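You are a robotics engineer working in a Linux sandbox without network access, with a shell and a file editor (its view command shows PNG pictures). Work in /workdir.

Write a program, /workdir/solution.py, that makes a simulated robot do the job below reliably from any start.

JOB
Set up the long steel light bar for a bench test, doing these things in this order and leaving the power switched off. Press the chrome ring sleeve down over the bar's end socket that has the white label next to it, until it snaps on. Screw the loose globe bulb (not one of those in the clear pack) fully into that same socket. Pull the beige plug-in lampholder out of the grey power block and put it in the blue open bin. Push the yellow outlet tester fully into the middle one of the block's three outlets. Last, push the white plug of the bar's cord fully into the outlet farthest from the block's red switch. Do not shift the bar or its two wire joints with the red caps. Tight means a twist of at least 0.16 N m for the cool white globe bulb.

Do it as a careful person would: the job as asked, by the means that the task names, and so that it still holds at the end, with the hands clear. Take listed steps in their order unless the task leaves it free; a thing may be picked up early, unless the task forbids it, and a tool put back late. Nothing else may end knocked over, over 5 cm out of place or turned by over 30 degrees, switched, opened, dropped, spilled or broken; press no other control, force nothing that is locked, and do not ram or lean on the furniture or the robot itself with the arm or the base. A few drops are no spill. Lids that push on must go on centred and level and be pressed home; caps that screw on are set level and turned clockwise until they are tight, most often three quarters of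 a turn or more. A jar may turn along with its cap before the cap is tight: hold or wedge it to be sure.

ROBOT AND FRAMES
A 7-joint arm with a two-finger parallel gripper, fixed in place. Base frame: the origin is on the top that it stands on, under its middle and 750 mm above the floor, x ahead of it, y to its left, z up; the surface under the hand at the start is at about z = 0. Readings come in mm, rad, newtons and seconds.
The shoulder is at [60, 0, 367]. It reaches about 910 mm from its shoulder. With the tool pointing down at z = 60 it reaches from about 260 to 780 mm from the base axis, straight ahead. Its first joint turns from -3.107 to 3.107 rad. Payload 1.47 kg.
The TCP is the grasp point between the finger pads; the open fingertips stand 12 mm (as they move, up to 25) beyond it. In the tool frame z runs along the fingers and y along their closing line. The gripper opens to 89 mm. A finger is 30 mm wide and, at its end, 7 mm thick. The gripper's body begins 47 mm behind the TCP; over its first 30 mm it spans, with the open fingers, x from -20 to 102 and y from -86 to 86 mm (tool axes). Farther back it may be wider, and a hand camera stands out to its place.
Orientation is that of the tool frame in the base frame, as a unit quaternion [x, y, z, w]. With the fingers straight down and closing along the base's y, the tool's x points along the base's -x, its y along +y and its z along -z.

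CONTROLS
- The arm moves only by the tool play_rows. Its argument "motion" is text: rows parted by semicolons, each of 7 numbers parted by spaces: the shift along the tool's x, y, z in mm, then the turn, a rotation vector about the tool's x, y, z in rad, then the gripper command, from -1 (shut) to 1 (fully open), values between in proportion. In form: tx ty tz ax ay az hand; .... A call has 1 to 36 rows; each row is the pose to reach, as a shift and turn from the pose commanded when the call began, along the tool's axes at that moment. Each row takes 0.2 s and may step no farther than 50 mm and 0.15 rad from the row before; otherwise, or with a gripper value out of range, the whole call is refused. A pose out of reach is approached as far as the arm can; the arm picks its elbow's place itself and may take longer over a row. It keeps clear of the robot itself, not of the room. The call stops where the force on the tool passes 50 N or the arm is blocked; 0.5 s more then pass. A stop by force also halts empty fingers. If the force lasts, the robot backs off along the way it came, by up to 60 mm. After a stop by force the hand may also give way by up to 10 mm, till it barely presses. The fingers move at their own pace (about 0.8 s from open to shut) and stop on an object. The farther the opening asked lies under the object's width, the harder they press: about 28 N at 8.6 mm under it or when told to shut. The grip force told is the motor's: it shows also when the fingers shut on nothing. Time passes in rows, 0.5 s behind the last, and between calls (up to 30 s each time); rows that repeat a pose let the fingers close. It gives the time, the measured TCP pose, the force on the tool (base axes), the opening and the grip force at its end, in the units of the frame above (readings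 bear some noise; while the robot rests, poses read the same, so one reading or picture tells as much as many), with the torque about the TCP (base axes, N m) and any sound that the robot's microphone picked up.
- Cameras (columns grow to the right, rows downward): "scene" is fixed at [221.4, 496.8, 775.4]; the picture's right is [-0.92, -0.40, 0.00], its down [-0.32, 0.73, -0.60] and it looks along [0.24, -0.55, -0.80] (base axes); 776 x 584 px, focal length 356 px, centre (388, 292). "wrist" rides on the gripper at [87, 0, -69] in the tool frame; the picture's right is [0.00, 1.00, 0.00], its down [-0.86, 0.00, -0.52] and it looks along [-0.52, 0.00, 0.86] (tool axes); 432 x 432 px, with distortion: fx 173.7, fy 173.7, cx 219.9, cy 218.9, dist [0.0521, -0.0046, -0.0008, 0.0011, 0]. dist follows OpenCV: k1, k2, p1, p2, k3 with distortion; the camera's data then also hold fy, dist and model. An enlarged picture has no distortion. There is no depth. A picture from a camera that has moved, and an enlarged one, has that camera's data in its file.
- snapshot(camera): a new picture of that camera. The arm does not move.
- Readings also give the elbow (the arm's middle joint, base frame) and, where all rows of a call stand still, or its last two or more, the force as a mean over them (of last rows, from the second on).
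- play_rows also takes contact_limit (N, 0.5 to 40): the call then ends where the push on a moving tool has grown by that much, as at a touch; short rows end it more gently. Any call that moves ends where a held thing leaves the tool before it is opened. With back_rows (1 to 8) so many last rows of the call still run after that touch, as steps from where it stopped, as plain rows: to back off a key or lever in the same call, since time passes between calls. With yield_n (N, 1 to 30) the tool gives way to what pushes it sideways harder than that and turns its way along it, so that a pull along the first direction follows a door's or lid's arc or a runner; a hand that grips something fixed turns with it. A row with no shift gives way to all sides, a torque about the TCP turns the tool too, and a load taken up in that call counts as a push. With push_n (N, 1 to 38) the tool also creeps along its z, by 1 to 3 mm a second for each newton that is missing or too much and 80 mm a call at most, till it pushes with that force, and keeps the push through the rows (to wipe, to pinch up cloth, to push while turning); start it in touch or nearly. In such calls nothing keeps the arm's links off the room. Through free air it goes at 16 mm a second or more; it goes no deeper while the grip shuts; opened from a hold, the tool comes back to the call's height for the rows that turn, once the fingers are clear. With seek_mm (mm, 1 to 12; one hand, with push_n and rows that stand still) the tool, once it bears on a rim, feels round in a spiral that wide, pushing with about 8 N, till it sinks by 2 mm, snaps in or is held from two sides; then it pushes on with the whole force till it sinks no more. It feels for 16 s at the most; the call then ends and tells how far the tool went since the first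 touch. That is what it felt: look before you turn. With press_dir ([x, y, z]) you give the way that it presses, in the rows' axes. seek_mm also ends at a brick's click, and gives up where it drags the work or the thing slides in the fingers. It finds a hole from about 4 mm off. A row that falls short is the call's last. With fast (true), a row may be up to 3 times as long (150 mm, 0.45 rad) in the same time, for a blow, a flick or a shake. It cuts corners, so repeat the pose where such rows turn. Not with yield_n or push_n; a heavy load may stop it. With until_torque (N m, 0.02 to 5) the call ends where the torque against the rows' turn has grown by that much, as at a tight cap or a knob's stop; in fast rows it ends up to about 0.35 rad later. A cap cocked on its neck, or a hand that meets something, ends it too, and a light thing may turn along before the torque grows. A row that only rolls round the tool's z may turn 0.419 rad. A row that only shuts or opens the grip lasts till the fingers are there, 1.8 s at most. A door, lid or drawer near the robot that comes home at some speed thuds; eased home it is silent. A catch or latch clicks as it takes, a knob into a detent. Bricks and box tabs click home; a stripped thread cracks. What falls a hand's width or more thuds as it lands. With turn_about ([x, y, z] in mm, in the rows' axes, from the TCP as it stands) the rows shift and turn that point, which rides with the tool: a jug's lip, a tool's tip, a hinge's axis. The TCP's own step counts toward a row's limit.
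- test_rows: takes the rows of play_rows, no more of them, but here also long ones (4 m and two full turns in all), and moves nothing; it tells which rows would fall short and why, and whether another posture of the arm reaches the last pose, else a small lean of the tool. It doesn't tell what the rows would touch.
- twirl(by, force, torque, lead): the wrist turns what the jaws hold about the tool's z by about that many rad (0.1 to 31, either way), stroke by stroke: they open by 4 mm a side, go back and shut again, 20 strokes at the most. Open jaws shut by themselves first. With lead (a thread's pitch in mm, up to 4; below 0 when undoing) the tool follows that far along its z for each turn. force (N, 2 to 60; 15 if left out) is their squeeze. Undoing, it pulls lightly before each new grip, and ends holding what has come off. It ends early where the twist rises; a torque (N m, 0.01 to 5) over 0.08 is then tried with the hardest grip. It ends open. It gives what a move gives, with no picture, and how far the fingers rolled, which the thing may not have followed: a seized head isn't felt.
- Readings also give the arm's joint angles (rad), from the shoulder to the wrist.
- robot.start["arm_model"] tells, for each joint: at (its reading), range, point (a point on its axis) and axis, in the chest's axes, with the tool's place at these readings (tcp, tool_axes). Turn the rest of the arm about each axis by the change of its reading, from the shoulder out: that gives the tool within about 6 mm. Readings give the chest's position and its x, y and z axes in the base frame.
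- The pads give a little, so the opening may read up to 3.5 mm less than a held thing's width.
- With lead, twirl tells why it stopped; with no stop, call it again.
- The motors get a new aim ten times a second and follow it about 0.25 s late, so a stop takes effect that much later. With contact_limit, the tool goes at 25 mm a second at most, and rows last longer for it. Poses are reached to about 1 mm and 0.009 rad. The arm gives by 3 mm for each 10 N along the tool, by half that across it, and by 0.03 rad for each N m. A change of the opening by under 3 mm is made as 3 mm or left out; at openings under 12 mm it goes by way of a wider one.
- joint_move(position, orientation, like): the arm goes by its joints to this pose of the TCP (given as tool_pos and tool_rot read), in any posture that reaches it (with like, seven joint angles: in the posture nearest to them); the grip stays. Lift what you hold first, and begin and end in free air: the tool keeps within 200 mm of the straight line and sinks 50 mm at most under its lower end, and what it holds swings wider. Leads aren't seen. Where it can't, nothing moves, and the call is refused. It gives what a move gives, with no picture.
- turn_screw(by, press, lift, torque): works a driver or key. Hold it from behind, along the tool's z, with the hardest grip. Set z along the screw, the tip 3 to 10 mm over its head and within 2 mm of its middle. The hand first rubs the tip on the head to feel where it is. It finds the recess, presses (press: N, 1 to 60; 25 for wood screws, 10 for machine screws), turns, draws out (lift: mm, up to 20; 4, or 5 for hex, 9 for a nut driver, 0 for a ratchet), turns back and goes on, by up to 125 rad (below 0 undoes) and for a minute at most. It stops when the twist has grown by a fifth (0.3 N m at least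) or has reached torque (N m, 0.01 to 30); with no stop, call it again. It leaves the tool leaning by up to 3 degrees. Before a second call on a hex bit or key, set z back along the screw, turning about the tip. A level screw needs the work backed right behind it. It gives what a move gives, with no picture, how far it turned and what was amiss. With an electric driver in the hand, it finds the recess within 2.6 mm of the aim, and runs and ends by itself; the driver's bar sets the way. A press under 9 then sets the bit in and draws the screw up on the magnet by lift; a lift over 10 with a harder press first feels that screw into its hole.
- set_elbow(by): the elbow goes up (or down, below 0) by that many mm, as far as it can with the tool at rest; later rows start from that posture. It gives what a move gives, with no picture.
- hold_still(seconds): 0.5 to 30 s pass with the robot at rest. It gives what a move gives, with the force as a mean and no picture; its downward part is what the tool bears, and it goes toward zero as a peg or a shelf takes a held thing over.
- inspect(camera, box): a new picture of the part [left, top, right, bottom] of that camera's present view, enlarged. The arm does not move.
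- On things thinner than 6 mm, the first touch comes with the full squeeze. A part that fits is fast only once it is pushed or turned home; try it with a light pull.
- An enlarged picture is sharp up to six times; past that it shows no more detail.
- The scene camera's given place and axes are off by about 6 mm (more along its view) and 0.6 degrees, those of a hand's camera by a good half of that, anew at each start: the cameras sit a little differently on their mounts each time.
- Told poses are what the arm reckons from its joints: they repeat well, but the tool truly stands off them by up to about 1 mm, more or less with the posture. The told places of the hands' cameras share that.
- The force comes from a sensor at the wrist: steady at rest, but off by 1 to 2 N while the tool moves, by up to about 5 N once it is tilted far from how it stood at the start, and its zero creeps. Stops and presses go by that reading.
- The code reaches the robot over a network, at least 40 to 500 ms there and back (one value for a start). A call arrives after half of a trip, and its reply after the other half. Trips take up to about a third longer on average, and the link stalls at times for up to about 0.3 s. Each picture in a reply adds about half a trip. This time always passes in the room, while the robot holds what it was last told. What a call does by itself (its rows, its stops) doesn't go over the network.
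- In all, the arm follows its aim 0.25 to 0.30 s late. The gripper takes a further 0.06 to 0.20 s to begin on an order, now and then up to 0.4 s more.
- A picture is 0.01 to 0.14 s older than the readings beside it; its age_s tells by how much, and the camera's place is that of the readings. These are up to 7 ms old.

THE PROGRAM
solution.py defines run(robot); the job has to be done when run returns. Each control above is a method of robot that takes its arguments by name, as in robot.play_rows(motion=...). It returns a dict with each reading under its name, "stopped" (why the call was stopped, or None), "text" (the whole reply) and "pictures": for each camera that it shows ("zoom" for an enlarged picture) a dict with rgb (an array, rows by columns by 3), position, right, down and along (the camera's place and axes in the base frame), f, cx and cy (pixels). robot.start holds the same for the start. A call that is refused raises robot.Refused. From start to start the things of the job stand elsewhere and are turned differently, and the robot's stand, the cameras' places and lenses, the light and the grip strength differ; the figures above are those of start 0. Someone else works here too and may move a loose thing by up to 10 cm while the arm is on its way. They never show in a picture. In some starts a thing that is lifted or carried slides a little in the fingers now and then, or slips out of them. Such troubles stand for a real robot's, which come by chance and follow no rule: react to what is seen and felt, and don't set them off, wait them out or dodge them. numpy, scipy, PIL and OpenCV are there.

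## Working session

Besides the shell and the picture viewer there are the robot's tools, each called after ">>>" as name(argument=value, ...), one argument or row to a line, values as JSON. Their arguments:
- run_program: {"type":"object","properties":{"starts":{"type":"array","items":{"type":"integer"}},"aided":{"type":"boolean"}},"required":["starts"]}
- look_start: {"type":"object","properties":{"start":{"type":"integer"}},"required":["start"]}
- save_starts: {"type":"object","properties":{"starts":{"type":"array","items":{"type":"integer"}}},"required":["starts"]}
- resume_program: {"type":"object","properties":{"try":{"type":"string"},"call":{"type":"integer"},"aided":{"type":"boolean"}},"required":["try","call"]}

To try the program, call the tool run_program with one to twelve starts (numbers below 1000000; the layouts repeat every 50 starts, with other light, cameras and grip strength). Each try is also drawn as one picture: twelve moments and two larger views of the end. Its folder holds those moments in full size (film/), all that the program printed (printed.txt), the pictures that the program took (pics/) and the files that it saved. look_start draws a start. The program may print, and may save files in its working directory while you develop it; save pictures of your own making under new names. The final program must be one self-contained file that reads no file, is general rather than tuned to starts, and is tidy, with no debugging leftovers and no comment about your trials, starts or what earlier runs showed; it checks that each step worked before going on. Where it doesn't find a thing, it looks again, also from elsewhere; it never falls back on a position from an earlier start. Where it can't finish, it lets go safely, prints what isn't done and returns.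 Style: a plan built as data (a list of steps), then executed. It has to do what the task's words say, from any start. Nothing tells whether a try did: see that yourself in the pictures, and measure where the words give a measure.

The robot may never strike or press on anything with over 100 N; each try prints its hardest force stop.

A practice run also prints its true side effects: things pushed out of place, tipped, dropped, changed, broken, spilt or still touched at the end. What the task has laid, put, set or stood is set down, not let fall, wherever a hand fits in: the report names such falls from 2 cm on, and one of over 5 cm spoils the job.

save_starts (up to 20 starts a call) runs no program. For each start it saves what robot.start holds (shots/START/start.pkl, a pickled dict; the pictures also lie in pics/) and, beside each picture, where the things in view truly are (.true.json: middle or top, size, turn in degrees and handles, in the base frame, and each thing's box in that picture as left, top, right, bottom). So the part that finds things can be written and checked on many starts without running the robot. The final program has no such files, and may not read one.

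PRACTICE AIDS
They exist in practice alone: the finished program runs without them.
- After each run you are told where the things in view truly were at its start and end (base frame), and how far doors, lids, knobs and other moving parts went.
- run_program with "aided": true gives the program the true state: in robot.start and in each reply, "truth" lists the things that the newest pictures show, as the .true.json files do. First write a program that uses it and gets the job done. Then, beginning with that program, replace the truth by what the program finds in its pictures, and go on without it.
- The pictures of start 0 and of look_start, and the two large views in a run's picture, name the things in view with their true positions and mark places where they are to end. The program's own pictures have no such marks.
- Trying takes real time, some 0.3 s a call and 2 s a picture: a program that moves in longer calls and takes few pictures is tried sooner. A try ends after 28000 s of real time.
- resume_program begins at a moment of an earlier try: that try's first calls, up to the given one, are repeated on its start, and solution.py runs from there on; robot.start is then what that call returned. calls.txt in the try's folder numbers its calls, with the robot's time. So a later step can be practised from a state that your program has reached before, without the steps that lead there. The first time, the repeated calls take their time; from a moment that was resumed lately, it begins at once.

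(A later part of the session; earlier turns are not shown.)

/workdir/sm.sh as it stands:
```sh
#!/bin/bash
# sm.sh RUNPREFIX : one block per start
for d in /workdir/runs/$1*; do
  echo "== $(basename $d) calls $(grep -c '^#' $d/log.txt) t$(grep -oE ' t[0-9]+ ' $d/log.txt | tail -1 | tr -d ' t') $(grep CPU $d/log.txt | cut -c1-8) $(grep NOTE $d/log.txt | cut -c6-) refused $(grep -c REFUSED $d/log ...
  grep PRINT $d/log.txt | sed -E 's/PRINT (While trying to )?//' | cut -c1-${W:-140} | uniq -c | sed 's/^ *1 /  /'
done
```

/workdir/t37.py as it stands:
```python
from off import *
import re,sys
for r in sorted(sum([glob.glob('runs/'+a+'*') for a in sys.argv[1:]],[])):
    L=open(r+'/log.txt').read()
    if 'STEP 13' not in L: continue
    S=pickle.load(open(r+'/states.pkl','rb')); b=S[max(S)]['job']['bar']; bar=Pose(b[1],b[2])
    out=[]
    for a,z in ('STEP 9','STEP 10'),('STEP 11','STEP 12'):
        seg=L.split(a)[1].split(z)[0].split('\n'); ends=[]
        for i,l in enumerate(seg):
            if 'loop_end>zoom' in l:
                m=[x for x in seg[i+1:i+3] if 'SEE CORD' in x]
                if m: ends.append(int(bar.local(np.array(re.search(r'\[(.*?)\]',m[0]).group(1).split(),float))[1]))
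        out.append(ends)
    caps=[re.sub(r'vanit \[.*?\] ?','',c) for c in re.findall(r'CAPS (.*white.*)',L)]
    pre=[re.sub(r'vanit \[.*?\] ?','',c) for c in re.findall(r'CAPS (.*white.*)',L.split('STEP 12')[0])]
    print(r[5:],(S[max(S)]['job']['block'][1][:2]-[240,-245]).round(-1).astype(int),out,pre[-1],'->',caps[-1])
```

>>> run_program(
  starts=[62,76,70,53,58,61,73,78],
  aided=true,
)

```text
start 62: the program ran to its end; ended at 864 s after 581 calls; force stops 0; side effects: none; picture: runs/077_start62/film.png
truly, at the start (base frame, mm): fourth lampholder middle [279.0, 603.0, 17.0], turned to 0.0 degrees (shut -2.0, open 2.0); plug-in lampholder middle [240.0, 105.0, 53.0], turned -90.0 degrees; parts bin top [439.0, 210.0, 4.0], turned -179.0 degrees; outlet tester middle [329.0, 309.0, 14.0], turned -107.0 degrees; middle bench outlet middle [240.0, 155.0, 31.0], turned -90.0 degrees; extension cord plug middle [71.0, 720.0, 8.0], turned -91.0 degrees; left bench outlet middle [240.0, 205.0, 31.0], turned -90.0 degrees; cool white globe bulb middle [440.0, 450.0, 50.0], turned -90.0 degrees; parts bin middle [439.0, 210.0, 38.0], turned -179.0 degrees; battery cap middle [325.0, 223.0, 10.0], turned 99.0 degrees; voltage pen middle [335.0, 150.0, 9.0], turned 99.0 degrees; mounting crossbar middle [375.0, 609.0, 1.0], turned -111.0 degrees
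truly, at the end (base frame, mm): plug-in lampholder middle [425.0, 215.0, 22.0], turned -111.0 degrees; parts bin top [439.0, 210.0, 4.0], turned -178.0 degrees; outlet tester middle [237.0, 155.0, 59.0], turned -90.0 degrees; middle bench outlet middle [240.0, 155.0, 31.0], turned -90.0 degrees; extension cord plug middle [240.0, 205.0, 49.0], turned -92.0 degrees; left bench outlet middle [240.0, 205.0, 31.0], turned -90.0 degrees; power block switch middle [240.0, 8.0, 44.0], turned to -12.0 degrees (shut -12.0, open 12.0); cross screwdriver middle [345.0, -75.0, 15.0], turned -84.0 degrees; dimmer knob middle [240.0, -63.0, 47.0], turned to 135.0 degrees (shut -135.0, open 135.0); test button middle [250.0, 66.0, 42.0], slid to -0.0 (shut 0.0, open 3.0); reset button middle [230.0, 66.0, 42.0], slid to -0.0 (shut 0.0, open 3.0); voltage pen middle [335.0, 150.0, 9.0], turned 99.0 degrees; parts bin middle [439.0, 210.0, 38.0], turned -178.0 degrees; cardboard bulb tray middle [605.0, -65.0, 14.0], turned -90.0 degrees; insulating tape middle [250.0, -172.0, 10.0], turned -90.0 degrees; battery cap middle [325.0, 223.0, 10.0], turned 99.0 degrees
truly, parts that move: fourth lampholder turns from -2 (shut) to 2 (open) degrees: 0 at the start, -0.1 to 0 on the way, -0.1 at the end; test button slides from 0 (shut) to 3 (open) mm: -0 at the start, -0 to -0 on the way, -0 at the end; reset button slides from 0 (shut) to 3 (open) mm: -0 at the start, -0 to -0 on the way, -0 at the end; power block switch turns from -12 (shut) to 12 (open) degrees: -12 at the start, -12 to -12 on the way, -12 at the end; dimmer knob turns from -135 (shut) to 135 (open) degrees: 135 at the start, 135 to 135 on the way, 135 at the end; voltage pen button slides from 0 (shut) to 2 (open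) mm: -0 at the start, -0 to -0 on the way, -0 at the end; third lampholder turns from -2 (shut) to 2 (open) degrees: 0 at the start, 0 to 0 on the way, 0 at the end
While trying to set the bulb in that socket: the bulb keeps catching on the socket's rim.
While trying to push the tester into the middle outlet: the tester slipped out of the fingers.
The job is done.

start 76: the program ran to its end; ended at 917 s after 596 calls; force stops 0; side effects: none; picture: runs/077_start76/film.png
truly, at the start (base frame, mm): fourth lampholder middle [229.0, 203.0, 17.0], turned to 0.0 degrees (shut -2.0, open 2.0); plug-in lampholder middle [190.0, -295.0, 53.0], turned -90.0 degrees; parts bin top [433.0, -462.0, 4.0], turned -175.0 degrees; outlet tester middle [278.0, -91.0, 14.0], turned -107.0 degrees; middle bench outlet middle [190.0, -245.0, 31.0], turned -90.0 degrees; extension cord plug middle [21.0, 320.0, 8.0], turned -91.0 degrees; left bench outlet middle [190.0, -195.0, 31.0], turned -90.0 degrees; packed mirror middle [573.0, 357.0, 280.0], turned -90.0 degrees; cool white globe bulb middle [390.0, 50.0, 50.0], turned -90.0 degrees; mounting crossbar middle [325.0, 209.0, 1.0], turned -111.0 degrees; chrome socket sleeve middle [397.0, 277.0, 11.0], turned -90.0 degrees
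truly, at the end (base frame, mm): plug-in lampholder middle [435.0, -466.0, 33.0], turned -25.0 degrees; parts bin top [433.0, -462.0, 4.0], turned -175.0 degrees; outlet tester middle [187.0, -245.0, 59.0], turned -90.0 degrees; middle bench outlet middle [190.0, -245.0, 31.0], turned -90.0 degrees; extension cord plug middle [190.0, -195.0, 49.0], turned -91.0 degrees; left bench outlet middle [190.0, -195.0, 31.0], turned -90.0 degrees; cool white globe bulb middle [231.0, 203.0, 66.0], turned -80.0 degrees; battery cap middle [275.0, -177.0, 10.0], turned 99.0 degrees; mounting crossbar middle [325.0, 209.0, 1.0], turned -111.0 degrees; chrome socket sleeve middle [231.0, 203.0, 33.0], turned -61.0 degrees; parts dish middle [540.0, -205.0, 21.0], turned -90.0 degrees; insulation offcut middle [552.0, -215.0, 16.0], turned 108.0 degrees; packed mirror middle [573.0, 357.0, 280.0], turned -90.0 degrees; voltage pen middle [285.0, -250.0, 9.0], turned 99.0 degrees
truly, parts that move: fourth lampholder turns from -2 (shut) to 2 (open) degrees: 0 at the start, 0 to 0.2 on the way, 0.1 at the end; third lampholder turns from -2 (shut) to 2 (open) degrees: 0 at the start, 0 to 0 on the way, -0 at the end; desk lamp shade turns from 0 (shut) to 30 (open) degrees: -0 at the start, -0 to -0 on the way, -0 at the end; test button slides from 0 (shut) to 3 (open) mm: -0 at the start, -0 to -0 on the way, -0 at the end; power block switch turns from -12 (shut) to 12 (open) degrees: -12 at the start, -12 to -12 on the way, -12 at the end; dimmer knob turns from -135 (shut) to 135 (open) degrees: 135 at the start, 135 to 135 on the way, 135 at the end; reset button slides from 0 (shut) to 3 (open) mm: -0 at the start, -0 to -0 on the way, -0 at the end; glass cleaner trigger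 turns from 0 (shut) to 20 (open) degrees: -0 at the start, -0 to -0 on the way, -0 at the end
While trying to press the sleeve onto the labelled socket: the sleeve did not snap on.
While trying to press the sleeve onto the labelled socket: the sleeve did not snap on.
While trying to pay out more cord: there is no way to reach it.
While trying to pay out more cord: there is no way to reach it.
While trying to pay out more cord: there is no way to reach it.
The job is done.

start 70: the program ran to its end; ended at 916 s after 610 calls; force stops 0; side effects: none; picture: runs/077_start70/film.png
truly, at the start (base frame, mm): fourth lampholder middle [279.0, 203.0, 17.0], turned to 0.0 degrees (shut -2.0, open 2.0); plug-in lampholder middle [240.0, -295.0, 53.0], turned -90.0 degrees; parts bin top [466.0, -471.0, 4.0], turned -21.0 degrees; outlet tester middle [328.0, -91.0, 14.0], turned -107.0 degrees; middle bench outlet middle [240.0, -245.0, 31.0], turned -90.0 degrees; extension cord plug middle [71.0, 320.0, 8.0], turned -91.0 degrees; left bench outlet middle [240.0, -195.0, 31.0], turned -90.0 degrees; voltage pen button middle [338.0, -264.0, 20.0], slid to -0.0 (shut 0.0, open 2.0); test button middle [250.0, -334.0, 42.0], slid to -0.0 (shut 0.0, open 3.0); voltage pen middle [335.0, -250.0, 9.0], turned 99.0 degrees; reset button middle [230.0, -334.0, 42.0], slid to -0.0 (shut 0.0, open 3.0); power block switch middle [240.0, -392.0, 44.0], turned to -12.0 degrees (shut -12.0, open 12.0); battery cap middle [324.0, -177.0, 10.0], turned 99.0 degrees; parts bin middle [466.0, -471.0, 38.0], turned -21.0 degrees; cross screwdriver middle [345.0, -475.0, 15.0], turned -84.0 degrees; dimmer knob middle [240.0, -463.0, 47.0], turned to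 135.0 degrees (shut -135.0, open 135.0)
truly, at the end (base frame, mm): plug-in lampholder middle [469.0, -468.0, 33.0], turned -51.0 degrees; outlet tester middle [236.0, -245.0, 59.0], turned -90.0 degrees; middle bench outlet middle [240.0, -245.0, 31.0], turned -90.0 degrees; extension cord plug middle [239.0, -195.0, 49.0], turned -90.0 degrees; left bench outlet middle [240.0, -195.0, 31.0], turned -90.0 degrees; cool white globe bulb middle [283.0, 208.0, 66.0], turned -82.0 degrees; battery cap middle [324.0, -177.0, 10.0], turned 99.0 degrees; chrome socket sleeve middle [283.0, 208.0, 33.0], turned -91.0 degrees; mounting crossbar middle [375.0, 209.0, 1.0], turned -111.0 degrees; voltage pen middle [335.0, -250.0, 9.0], turned 99.0 degrees; insulation offcut middle [580.0, -190.0, 16.0], turned 108.0 degrees; insulation offcut middle [572.0, -220.0, 16.0], turned 108.0 degrees; insulation offcut middle [606.0, -188.0, 16.0], turned 108.0 degrees; parts dish middle [590.0, -205.0, 21.0], turned -90.0 degrees; insulation offcut middle [602.0, -215.0, 16.0], turned 108.0 degrees; packed mirror middle [623.0, 357.0, 280.0], turned -90.0 degrees
truly, parts that move: fourth lampholder turns from -2 (shut) to 2 (open) degrees: 0 at the start, -0.2 to 0 on the way, -0.2 at the end; voltage pen button slides from 0 (shut) to 2 (open) mm: -0 at the start, -0 to -0 on the way, -0 at the end; test button slides from 0 (shut) to 3 (open) mm: -0 at the start, -0 to -0 on the way, -0 at the end; reset button slides from 0 (shut) to 3 (open) mm: -0 at the start, -0 to -0 on the way, -0 at the end; power block switch turns from -12 (shut) to 12 (open) degrees: -12 at the start, -12 to -12 on the way, -12 at the end; dimmer knob turns from -135 (shut) to 135 (open) degrees: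 135 at the start, 135 to 135 on the way, 135 at the end; third lampholder turns from -2 (shut) to 2 (open) degrees: 0 at the start, 0 to 0 on the way, 0 at the end; glass cleaner trigger turns from 0 (shut) to 20 (open) degrees: -0 at the start, -0 to -0 on the way, -0 at the end
While trying to press the sleeve onto the labelled socket: the sleeve did not snap on.
Looking again: the tester is no longer where it was.
The job is done.

start 53: the program ran to its end; ended at 1016 s after 580 calls; force stops 1, the hardest at 50 N; side effects: none; picture: runs/077_start53/film.png
truly, at the start (base frame, mm): fourth lampholder middle [279.0, 203.0, 17.0], turned to 0.0 degrees (shut -2.0, open 2.0); plug-in lampholder middle [240.0, -295.0, 53.0], turned -90.0 degrees; parts bin top [472.0, -422.0, 4.0], turned 176.0 degrees; outlet tester middle [328.0, -91.0, 14.0], turned -107.0 degrees; middle bench outlet middle [240.0, -245.0, 31.0], turned -90.0 degrees; extension cord plug middle [71.0, 320.0, 8.0], turned -91.0 degrees; left bench outlet middle [240.0, -195.0, 31.0], turned -90.0 degrees; test button middle [250.0, -334.0, 42.0], slid to -0.0 (shut 0.0, open 3.0); parts bin middle [472.0, -422.0, 38.0], turned 176.0 degrees; power block switch middle [240.0, -392.0, 44.0], turned to -12.0 degrees (shut -12.0, open 12.0); reset button middle [230.0, -334.0, 42.0], slid to -0.0 (shut 0.0, open 3.0); voltage pen middle [335.0, -250.0, 9.0], turned 99.0 degrees; cross screwdriver middle [345.0, -475.0, 15.0], turned -84.0 degrees; dimmer knob middle [240.0, -463.0, 47.0], turned to 135.0 degrees (shut -135.0, open 135.0); battery cap middle [324.0, -177.0, 10.0], turned 99.0 degrees; parts dish middle [590.0, -205.0, 21.0], turned -90.0 degrees
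truly, at the end (base frame, mm): fourth lampholder middle [279.0, 202.0, 17.0], turned to -0.2 degrees (shut -2.0, open 2.0); plug-in lampholder middle [472.0, -422.0, 33.0], turned -34.0 degrees; parts bin top [472.0, -422.0, 4.0], turned 176.0 degrees; outlet tester middle [237.0, -245.0, 60.0], turned -90.0 degrees; middle bench outlet middle [240.0, -245.0, 31.0], turned -90.0 degrees; extension cord plug middle [240.0, -195.0, 49.0], turned -90.0 degrees; left bench outlet middle [240.0, -195.0, 31.0], turned -90.0 degrees; cool white globe bulb middle [279.0, 202.0, 66.0], turned -80.0 degrees; battery cap middle [324.0, -177.0, 10.0], turned 99.0 degrees; chrome socket sleeve middle [279.0, 202.0, 33.0], turned -90.0 degrees; mounting crossbar middle [375.0, 209.0, 1.0], turned -111.0 degrees; voltage pen middle [335.0, -250.0, 9.0], turned 99.0 degrees; insulation offcut middle [580.0, -190.0, 16.0], turned 108.0 degrees; insulation offcut middle [572.0, -220.0, 16.0], turned 108.0 degrees; insulation offcut middle [606.0, -188.0, 16.0], turned 108.0 degrees; parts dish middle [590.0, -205.0, 21.0], turned -90.0 degrees
truly, parts that move: fourth lampholder turns from -2 (shut) to 2 (open) degrees: 0 at the start, -0.2 to 0 on the way, -0.2 at the end; test button slides from 0 (shut) to 3 (open) mm: -0 at the start, -0 to -0 on the way, -0 at the end; power block switch turns from -12 (shut) to 12 (open) degrees: -12 at the start, -12 to -12 on the way, -12 at the end; reset button slides from 0 (shut) to 3 (open) mm: -0 at the start, -0 to -0 on the way, -0 at the end; dimmer knob turns from -135 (shut) to 135 (open) degrees: 135 at the start, 135 to 135 on the way, 135 at the end; third lampholder turns from -2 (shut) to 2 (open) degrees: 0 at the start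, 0 to 0 on the way, -0 at the end; desk lamp shade turns from 0 (shut) to 30 (open) degrees: -0 at the start, -0 to -0 on the way, -0 at the end; voltage pen button slides from 0 (shut) to 2 (open) mm: -0 at the start, -0 to -0 on the way, -0 at the end
While trying to press the sleeve onto the labelled socket: the sleeve did not snap on.
While trying to push the tester into the middle outlet: the tester slipped out of the fingers.
The job is done.

start 58: the program ran to its end; ended at 926 s after 608 calls; force stops 0; side effects: none; picture: runs/077_start58/film.png
truly, at the start (base frame, mm): fourth lampholder middle [279.0, 253.0, 17.0], turned to 0.0 degrees (shut -2.0, open 2.0); plug-in lampholder middle [240.0, -245.0, 53.0], turned -90.0 degrees; parts bin top [449.0, -215.0, 4.0], turned 179.0 degrees; outlet tester middle [328.0, -41.0, 14.0], turned -107.0 degrees; middle bench outlet middle [240.0, -195.0, 31.0], turned -90.0 degrees; extension cord plug middle [71.0, 370.0, 8.0], turned -91.0 degrees; left bench outlet middle [240.0, -145.0, 31.0], turned -90.0 degrees; cool white globe bulb middle [440.0, 100.0, 50.0], turned -90.0 degrees; parts bin middle [449.0, -215.0, 38.0], turned 179.0 degrees; battery cap middle [325.0, -127.0, 10.0], turned 99.0 degrees; parts dish middle [590.0, -155.0, 21.0], turned -90.0 degrees; voltage pen button middle [338.0, -214.0, 20.0], slid to -0.0 (shut 0.0, open 2.0); voltage pen middle [335.0, -200.0, 9.0], turned 99.0 degrees; test button middle [250.0, -284.0, 42.0], slid to -0.0 (shut 0.0, open 3.0)
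truly, at the end (base frame, mm): fourth lampholder middle [279.0, 251.0, 17.0], turned to -0.1 degrees (shut -2.0, open 2.0); plug-in lampholder middle [449.0, -219.0, 33.0], turned -31.0 degrees; parts bin top [449.0, -215.0, 4.0], turned 179.0 degrees; outlet tester middle [237.0, -195.0, 60.0], turned -90.0 degrees; middle bench outlet middle [240.0, -195.0, 31.0], turned -90.0 degrees; extension cord plug middle [239.0, -145.0, 49.0], turned -90.0 degrees; left bench outlet middle [240.0, -145.0, 31.0], turned -90.0 degrees; battery cap middle [325.0, -127.0, 10.0], turned 99.0 degrees; voltage pen middle [335.0, -200.0, 9.0], turned 99.0 degrees; parts bin middle [449.0, -215.0, 38.0], turned 179.0 degrees; cool white globe bulb middle [279.0, 251.0, 66.0], turned -81.0 degrees; insulation offcut middle [580.0, -140.0, 16.0], turned 108.0 degrees; insulation offcut middle [606.0, -138.0, 16.0], turned 108.0 degrees; parts dish middle [590.0, -155.0, 21.0], turned -90.0 degrees; chrome socket sleeve middle [279.0, 251.0, 33.0], turned 4.0 degrees; insulation offcut middle [602.0, -165.0, 16.0], turned 108.0 degrees
truly, parts that move: fourth lampholder turns from -2 (shut) to 2 (open) degrees: 0 at the start, -0.1 to 0 on the way, -0.1 at the end; voltage pen button slides from 0 (shut) to 2 (open) mm: -0 at the start, -0 to -0 on the way, -0 at the end; test button slides from 0 (shut) to 3 (open) mm: -0 at the start, -0 to -0 on the way, -0 at the end; power block switch turns from -12 (shut) to 12 (open) degrees: -12 at the start, -12 to -12 on the way, -12 at the end; dimmer knob turns from -135 (shut) to 135 (open) degrees: 135 at the start, 135 to 135 on the way, 135 at the end; reset button slides from 0 (shut) to 3 (open) mm: -0 at the start, -0 to -0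 on the way, -0 at the end; third lampholder turns from -2 (shut) to 2 (open) degrees: 0 at the start, 0 to 0 on the way, 0 at the end; second lampholder turns from -2 (shut) to 2 (open) degrees: -0 at the start, -0 to -0 on the way, -0 at the end
While trying to press the sleeve onto the labelled socket: the sleeve did not snap on.
While trying to press the sleeve onto the labelled socket: the sleeve did not snap on.
While trying to press the sleeve onto the labelled socket: the sleeve did not snap on.
The job is done.

start 61: the program ran to its end; ended at 826 s after 497 calls; force stops 0; side effects: none; picture: runs/077_start61/film.png
truly, at the start (base frame, mm): fourth lampholder middle [279.0, 253.0, 17.0], turned to 0.0 degrees (shut -2.0, open 2.0); plug-in lampholder middle [240.0, -245.0, 53.0], turned -90.0 degrees; parts bin top [445.0, -287.0, 4.0], turned -3.0 degrees; outlet tester middle [328.0, -41.0, 14.0], turned -107.0 degrees; middle bench outlet middle [240.0, -195.0, 31.0], turned -90.0 degrees; extension cord plug middle [71.0, 370.0, 8.0], turned -91.0 degrees; left bench outlet middle [240.0, -145.0, 31.0], turned -90.0 degrees; parts bin middle [445.0, -287.0, 38.0], turned -3.0 degrees; voltage pen middle [335.0, -200.0, 9.0], turned 99.0 degrees; test button middle [250.0, -284.0, 42.0], slid to -0.0 (shut 0.0, open 3.0); battery cap middle [325.0, -127.0, 10.0], turned 99.0 degrees; reset button middle [230.0, -284.0, 42.0], slid to -0.0 (shut 0.0, open 3.0); power block switch middle [240.0, -342.0, 44.0], turned to -12.0 degrees (shut -12.0, open 12.0); parts dish middle [590.0, -155.0, 21.0], turned -90.0 degrees; cross screwdriver middle [345.0, -425.0, 15.0], turned -84.0 degrees; dimmer knob middle [240.0,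 -413.0, 47.0], turned to 135.0 degrees (shut -135.0, open 135.0)
truly, at the end (base frame, mm): fourth lampholder middle [280.0, 254.0, 17.0], turned to -0.2 degrees (shut -2.0, open 2.0); plug-in lampholder middle [447.0, -278.0, 33.0], turned -33.0 degrees; parts bin top [445.0, -287.0, 4.0], turned -3.0 degrees; outlet tester middle [237.0, -195.0, 60.0], turned -90.0 degrees; middle bench outlet middle [240.0, -195.0, 31.0], turned -90.0 degrees; extension cord plug middle [240.0, -145.0, 49.0], turned -90.0 degrees; left bench outlet middle [240.0, -145.0, 31.0], turned -90.0 degrees; battery cap middle [325.0, -127.0, 10.0], turned 99.0 degrees; voltage pen middle [335.0, -200.0, 9.0], turned 99.0 degrees; insulation offcut middle [580.0, -140.0, 16.0], turned 108.0 degrees; cool white globe bulb middle [280.0, 254.0, 66.0], turned -84.0 degrees; insulation offcut middle [606.0, -138.0, 16.0], turned 108.0 degrees; parts dish middle [590.0, -155.0, 21.0], turned -90.0 degrees; chrome socket sleeve middle [280.0, 254.0, 33.0], turned -100.0 degrees; insulation offcut middle [602.0, -165.0, 16.0], turned 108.0 degrees; mounting crossbar middle [375.0, 259.0, 1.0], turned -111.0 degrees
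truly, parts that move: fourth lampholder turns from -2 (shut) to 2 (open) degrees: 0 at the start, -0.2 to 0 on the way, -0.2 at the end; test button slides from 0 (shut) to 3 (open) mm: -0 at the start, -0 to -0 on the way, -0 at the end; reset button slides from 0 (shut) to 3 (open) mm: -0 at the start, -0 to -0 on the way, -0 at the end; power block switch turns from -12 (shut) to 12 (open) degrees: -12 at the start, -12 to -12 on the way, -12 at the end; dimmer knob turns from -135 (shut) to 135 (open) degrees: 135 at the start, 135 to 135 on the way, 135 at the end; third lampholder turns from -2 (shut) to 2 (open) degrees: 0 at the start, 0 to 0 on the way, -0 at the end; voltage pen button slides from 0 (shut) to 2 (open) mm: -0 at the start, -0 to -0 on the way, -0 at the end; second lampholder turns from -2 (shut) to 2 (open) degrees: -0 at the start, -0 to -0 on the way, -0 at the end
The job is done.

start 73: the program ran to its end; ended at 806 s after 484 calls; force stops 0; side effects: none; picture: runs/077_start73/film.png
truly, at the start (base frame, mm): fourth lampholder middle [279.0, 253.0, 17.0], turned to 0.0 degrees (shut -2.0, open 2.0); plug-in lampholder middle [240.0, -245.0, 53.0], turned -90.0 degrees; outlet tester middle [328.0, -41.0, 14.0], turned -107.0 degrees; middle bench outlet middle [240.0, -195.0, 31.0], turned -90.0 degrees; extension cord plug middle [71.0, 370.0, 8.0], turned -91.0 degrees; left bench outlet middle [240.0, -145.0, 31.0], turned -90.0 degrees; cool white globe bulb middle [440.0, 100.0, 50.0], turned -90.0 degrees; packed mirror middle [623.0, 407.0, 280.0], turned -90.0 degrees; mounting crossbar middle [375.0, 259.0, 1.0], turned -111.0 degrees; chrome socket sleeve middle [448.0, 327.0, 11.0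], turned -90.0 degrees
truly, at the end (base frame, mm): plug-in lampholder middle [469.0, -408.0, 33.0], turned -25.0 degrees; parts bin top [468.0, -411.0, 4.0], turned 2.0 degrees; outlet tester middle [236.0, -195.0, 59.0], turned -90.0 degrees; middle bench outlet middle [240.0, -195.0, 31.0], turned -90.0 degrees; extension cord plug middle [239.0, -145.0, 49.0], turned -92.0 degrees; left bench outlet middle [240.0, -145.0, 31.0], turned -90.0 degrees; battery cap middle [325.0, -127.0, 10.0], turned 99.0 degrees; voltage pen middle [335.0, -200.0, 9.0], turned 99.0 degrees; cool white globe bulb middle [278.0, 254.0, 66.0], turned -83.0 degrees; parts dish middle [590.0, -155.0, 21.0], turned -90.0 degrees; insulation offcut middle [606.0, -138.0, 16.0], turned 108.0 degrees; chrome socket sleeve middle [278.0, 254.0, 33.0], turned -89.0 degrees; insulation offcut middle [602.0, -165.0, 16.0], turned 108.0 degrees; mounting crossbar middle [375.0, 259.0, 1.0], turned -111.0 degrees; test button middle [250.0, -284.0, 42.0], slid to -0.0 (shut 0.0, open 3.0); reset button middle [230.0, -284.0, 42.0], slid to -0.0 (shut 0.0, open 3.0)
truly, parts that move: fourth lampholder turns from -2 (shut) to 2 (open) degrees: 0 at the start, -0.1 to 0.1 on the way, -0.1 at the end; third lampholder turns from -2 (shut) to 2 (open) degrees: 0 at the start, 0 to 0 on the way, 0 at the end; test button slides from 0 (shut) to 3 (open) mm: -0 at the start, -0 to -0 on the way, -0 at the end; power block switch turns from -12 (shut) to 12 (open) degrees: -12 at the start, -12 to -12 on the way, -12 at the end; dimmer knob turns from -135 (shut) to 135 (open) degrees: 135 at the start, 135 to 135 on the way, 135 at the end; reset button slides from 0 (shut) to 3 (open) mm: -0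 at the start, -0 to -0 on the way, -0 at the end; glass cleaner trigger turns from 0 (shut) to 20 (open) degrees: -0 at the start, -0 to -0 on the way, -0 at the end; voltage pen button slides from 0 (shut) to 2 (open) mm: -0 at the start, -0 to -0 on the way, -0 at the end
The job is done.

start 78: the program ran to its end; ended at 1055 s after 538 calls; force stops 0; side effects: none; picture: runs/077_start78/film.png
truly, at the start (base frame, mm): fourth lampholder middle [279.0, 203.0, 17.0], turned to 0.0 degrees (shut -2.0, open 2.0); plug-in lampholder middle [240.0, -295.0, 53.0], turned -90.0 degrees; parts bin top [474.0, -396.0, 4.0], turned 175.0 degrees; outlet tester middle [328.0, -91.0, 14.0], turned -107.0 degrees; middle bench outlet middle [240.0, -245.0, 31.0], turned -90.0 degrees; extension cord plug middle [71.0, 320.0, 8.0], turned -91.0 degrees; left bench outlet middle [240.0, -195.0, 31.0], turned -90.0 degrees; test button middle [250.0, -334.0, 42.0], slid to -0.0 (shut 0.0, open 3.0); reset button middle [230.0, -334.0, 42.0], slid to -0.0 (shut 0.0, open 3.0); power block switch middle [240.0, -392.0, 44.0], turned to -12.0 degrees (shut -12.0, open 12.0); voltage pen middle [335.0, -250.0, 9.0], turned 99.0 degrees; battery cap middle [324.0, -177.0, 10.0], turned 99.0 degrees; dimmer knob middle [240.0, -463.0, 47.0], turned to 135.0 degrees (shut -135.0, open 135.0); cross screwdriver middle [345.0, -475.0, 15.0], turned -84.0 degrees; parts bin middle [474.0, -396.0, 38.0], turned 175.0 degrees
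truly, at the end (base frame, mm): fourth lampholder middle [280.0, 204.0, 17.0], turned to -0.2 degrees (shut -2.0, open 2.0); plug-in lampholder middle [475.0, -399.0, 33.0], turned -36.0 degrees; parts bin top [474.0, -396.0, 4.0], turned 175.0 degrees; outlet tester middle [236.0, -245.0, 59.0], turned -90.0 degrees; middle bench outlet middle [240.0, -245.0, 31.0], turned -90.0 degrees; extension cord plug middle [241.0, -195.0, 49.0], turned -91.0 degrees; left bench outlet middle [240.0, -195.0, 31.0], turned -90.0 degrees; cool white globe bulb middle [280.0, 204.0, 66.0], turned -82.0 degrees; battery cap middle [324.0, -177.0, 10.0], turned 99.0 degrees; chrome socket sleeve middle [280.0, 204.0, 33.0], turned -90.0 degrees; mounting crossbar middle [375.0, 209.0, 1.0], turned -111.0 degrees; voltage pen middle [335.0, -250.0, 9.0], turned 99.0 degrees; insulation offcut middle [580.0, -190.0, 16.0], turned 108.0 degrees; insulation offcut middle [572.0, -220.0, 16.0], turned 108.0 degrees; insulation offcut middle [606.0, -188.0, 16.0], turned 108.0 degrees; parts dish middle [590.0, -205.0, 21.0], turned -90.0 degrees
truly, parts that move: fourth lampholder turns from -2 (shut) to 2 (open) degrees: 0 at the start, -0.2 to 0 on the way, -0.2 at the end; test button slides from 0 (shut) to 3 (open) mm: -0 at the start, -0 to -0 on the way, -0 at the end; reset button slides from 0 (shut) to 3 (open) mm: -0 at the start, -0 to -0 on the way, -0 at the end; power block switch turns from -12 (shut) to 12 (open) degrees: -12 at the start, -12 to -12 on the way, -12 at the end; dimmer knob turns from -135 (shut) to 135 (open) degrees: 135 at the start, 135 to 135 on the way, 135 at the end; third lampholder turns from -2 (shut) to 2 (open) degrees: 0 at the start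, 0 to 0 on the way, 0 at the end; desk lamp shade turns from 0 (shut) to 30 (open) degrees: -0 at the start, -0 to -0 on the way, -0 at the end; glass cleaner trigger turns from 0 (shut) to 20 (open) degrees: -0 at the start, -0 to -0 on the way, -0 at the end
While trying to press the sleeve onto the labelled socket: the sleeve did not snap on.
The job is done.
```

```bash
cd /workdir && ls && ./sm.sh 077 && python t37.py 077
```

```text
__pycache__
base.py
bp.py
build.sh
dev.py
dv.py
e1.py
ed.py
exp.py
exp_collect.py
fake.py
fake2.py
held.py
held2.py
hm.py
hooks_drop.py
kin.py
lay.py
lg.sh
lg2.sh
lib.py
log.txt
mont.py
mounts.pkl
off.py
om.py
pics
plan.py
pt.py
pt2.py
pt3.py
res.py
runs
sh.sh
shots
show.py
sm.sh
solution.py
sp.py
src
src_v1
start0
t1.py
t10.py
t11.py
t12.py
t13.py
t14.py
t15.py
t16.py
t2.py
t20.py
t21.py
t22.py
t3.py
t30.py
t31.py
t32.py
t33.py
t34.py
t35.py
t36.py
t37.py
t38.py
t39.py
t4.py
t5.py
t6.py
t7.py
t8.py
t9.py
tab.py
tab2.py
tab3.py
tophook.py
v
vis.py
== 077_start53 calls 580 t1016 CPU 90.7 screwed 11.9 refused 0 | black [2, -3] white [4, 9]
  press the sleeve onto the labelled socket: the sleeve did not snap on.
  push the tester into the middle outlet: the tester slipped out of the fingers.
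  The job is done.
== 077_start58 calls 608 t926 CPU 91.1 screwed 11.4 refused 2 | black [1, -5] white [3, 8]
      3 press the sleeve onto the labelled socket: the sleeve did not snap on.
  The job is done.
== 077_start61 calls 497 t826 CPU 89.6 screwed 11.4 refused 0 | black [2, -1] white [4, 12]
  The job is done.
== 077_start62 calls 581 t864 CPU 80.5 screwed 11.1 refused 0 | black [1, 0] white [1, 15]
  set the bulb in that socket: the bulb keeps catching on the socket's rim.
  push the tester into the middle outlet: the tester slipped out of the fingers.
  The job is done.
== 077_start70 calls 610 t916 CPU 112. screwed 11.8 refused 0 | black [3, 2] white [4, 15]
  press the sleeve onto the labelled socket: the sleeve did not snap on.
  Looking again: the tester is no longer where it was.
  The job is done.
== 077_start73 calls 484 t806 CPU 81.4 screwed 11.4 refused 0 | black [0, -3] white [1, 10]
  The job is done.
== 077_start76 calls 596 t917 CPU 98.0 screwed 12.4 refused 0 | black [-14, -65] vanit [0, 1] white [-1, -55]
      2 press the sleeve onto the labelled socket: the sleeve did not snap on.
      3 pay out more cord: there is no way to reach it.
  The job is done.
== 077_start78 calls 538 t1055 CPU 86.5 screwed 11.8 refused 0 | black [1, -1] white [4, 11]
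  press the sleeve onto the labelled socket: the sleeve did not snap on.
  The job is done.
077_start53 [0 0] [[225, 320, 361], [253, 334, 412]] black [2, -2] white [4, 9] -> black [2, -3] white [4, 9]
077_start58 [ 0 50] [[228, 332], [227, 299, 385]] black [2, -4] white [4, 8] -> black [1, -5] white [3, 8]
077_start61 [ 0 50] [[230, 335], [228, 301, 388]] black [2, 0] white [4, 12] -> black [2, -1] white [4, 12]
077_start62 [  0 400] [[230, 307, 348], [240, 315, 361, 362]] black [2, 1] white [3, 16] -> black [1, 0] white [1, 15]
077_start70 [0 0] [[229, 318, 357], [249, 326, 402]] black [5, 6] white [6, 17] -> black [3, 2] white [4, 15]
077_start73 [ 0 50] [[229, 334], [230, 315, 378]] black [0, -2] white [2, 10] -> black [0, -3] white [1, 10]
077_start76 [-50   0] [[227, 331, 357], [256, 294, 294, 294]] black [1, 0] white [4, 7] -> black [-14, -65] white [-1, -55]
077_start78 [0 0] [[227, 321, 362], [259, 323, 424]] black [1, -1] white [4, 10] -> black [1, -1] white [4, 11]
```

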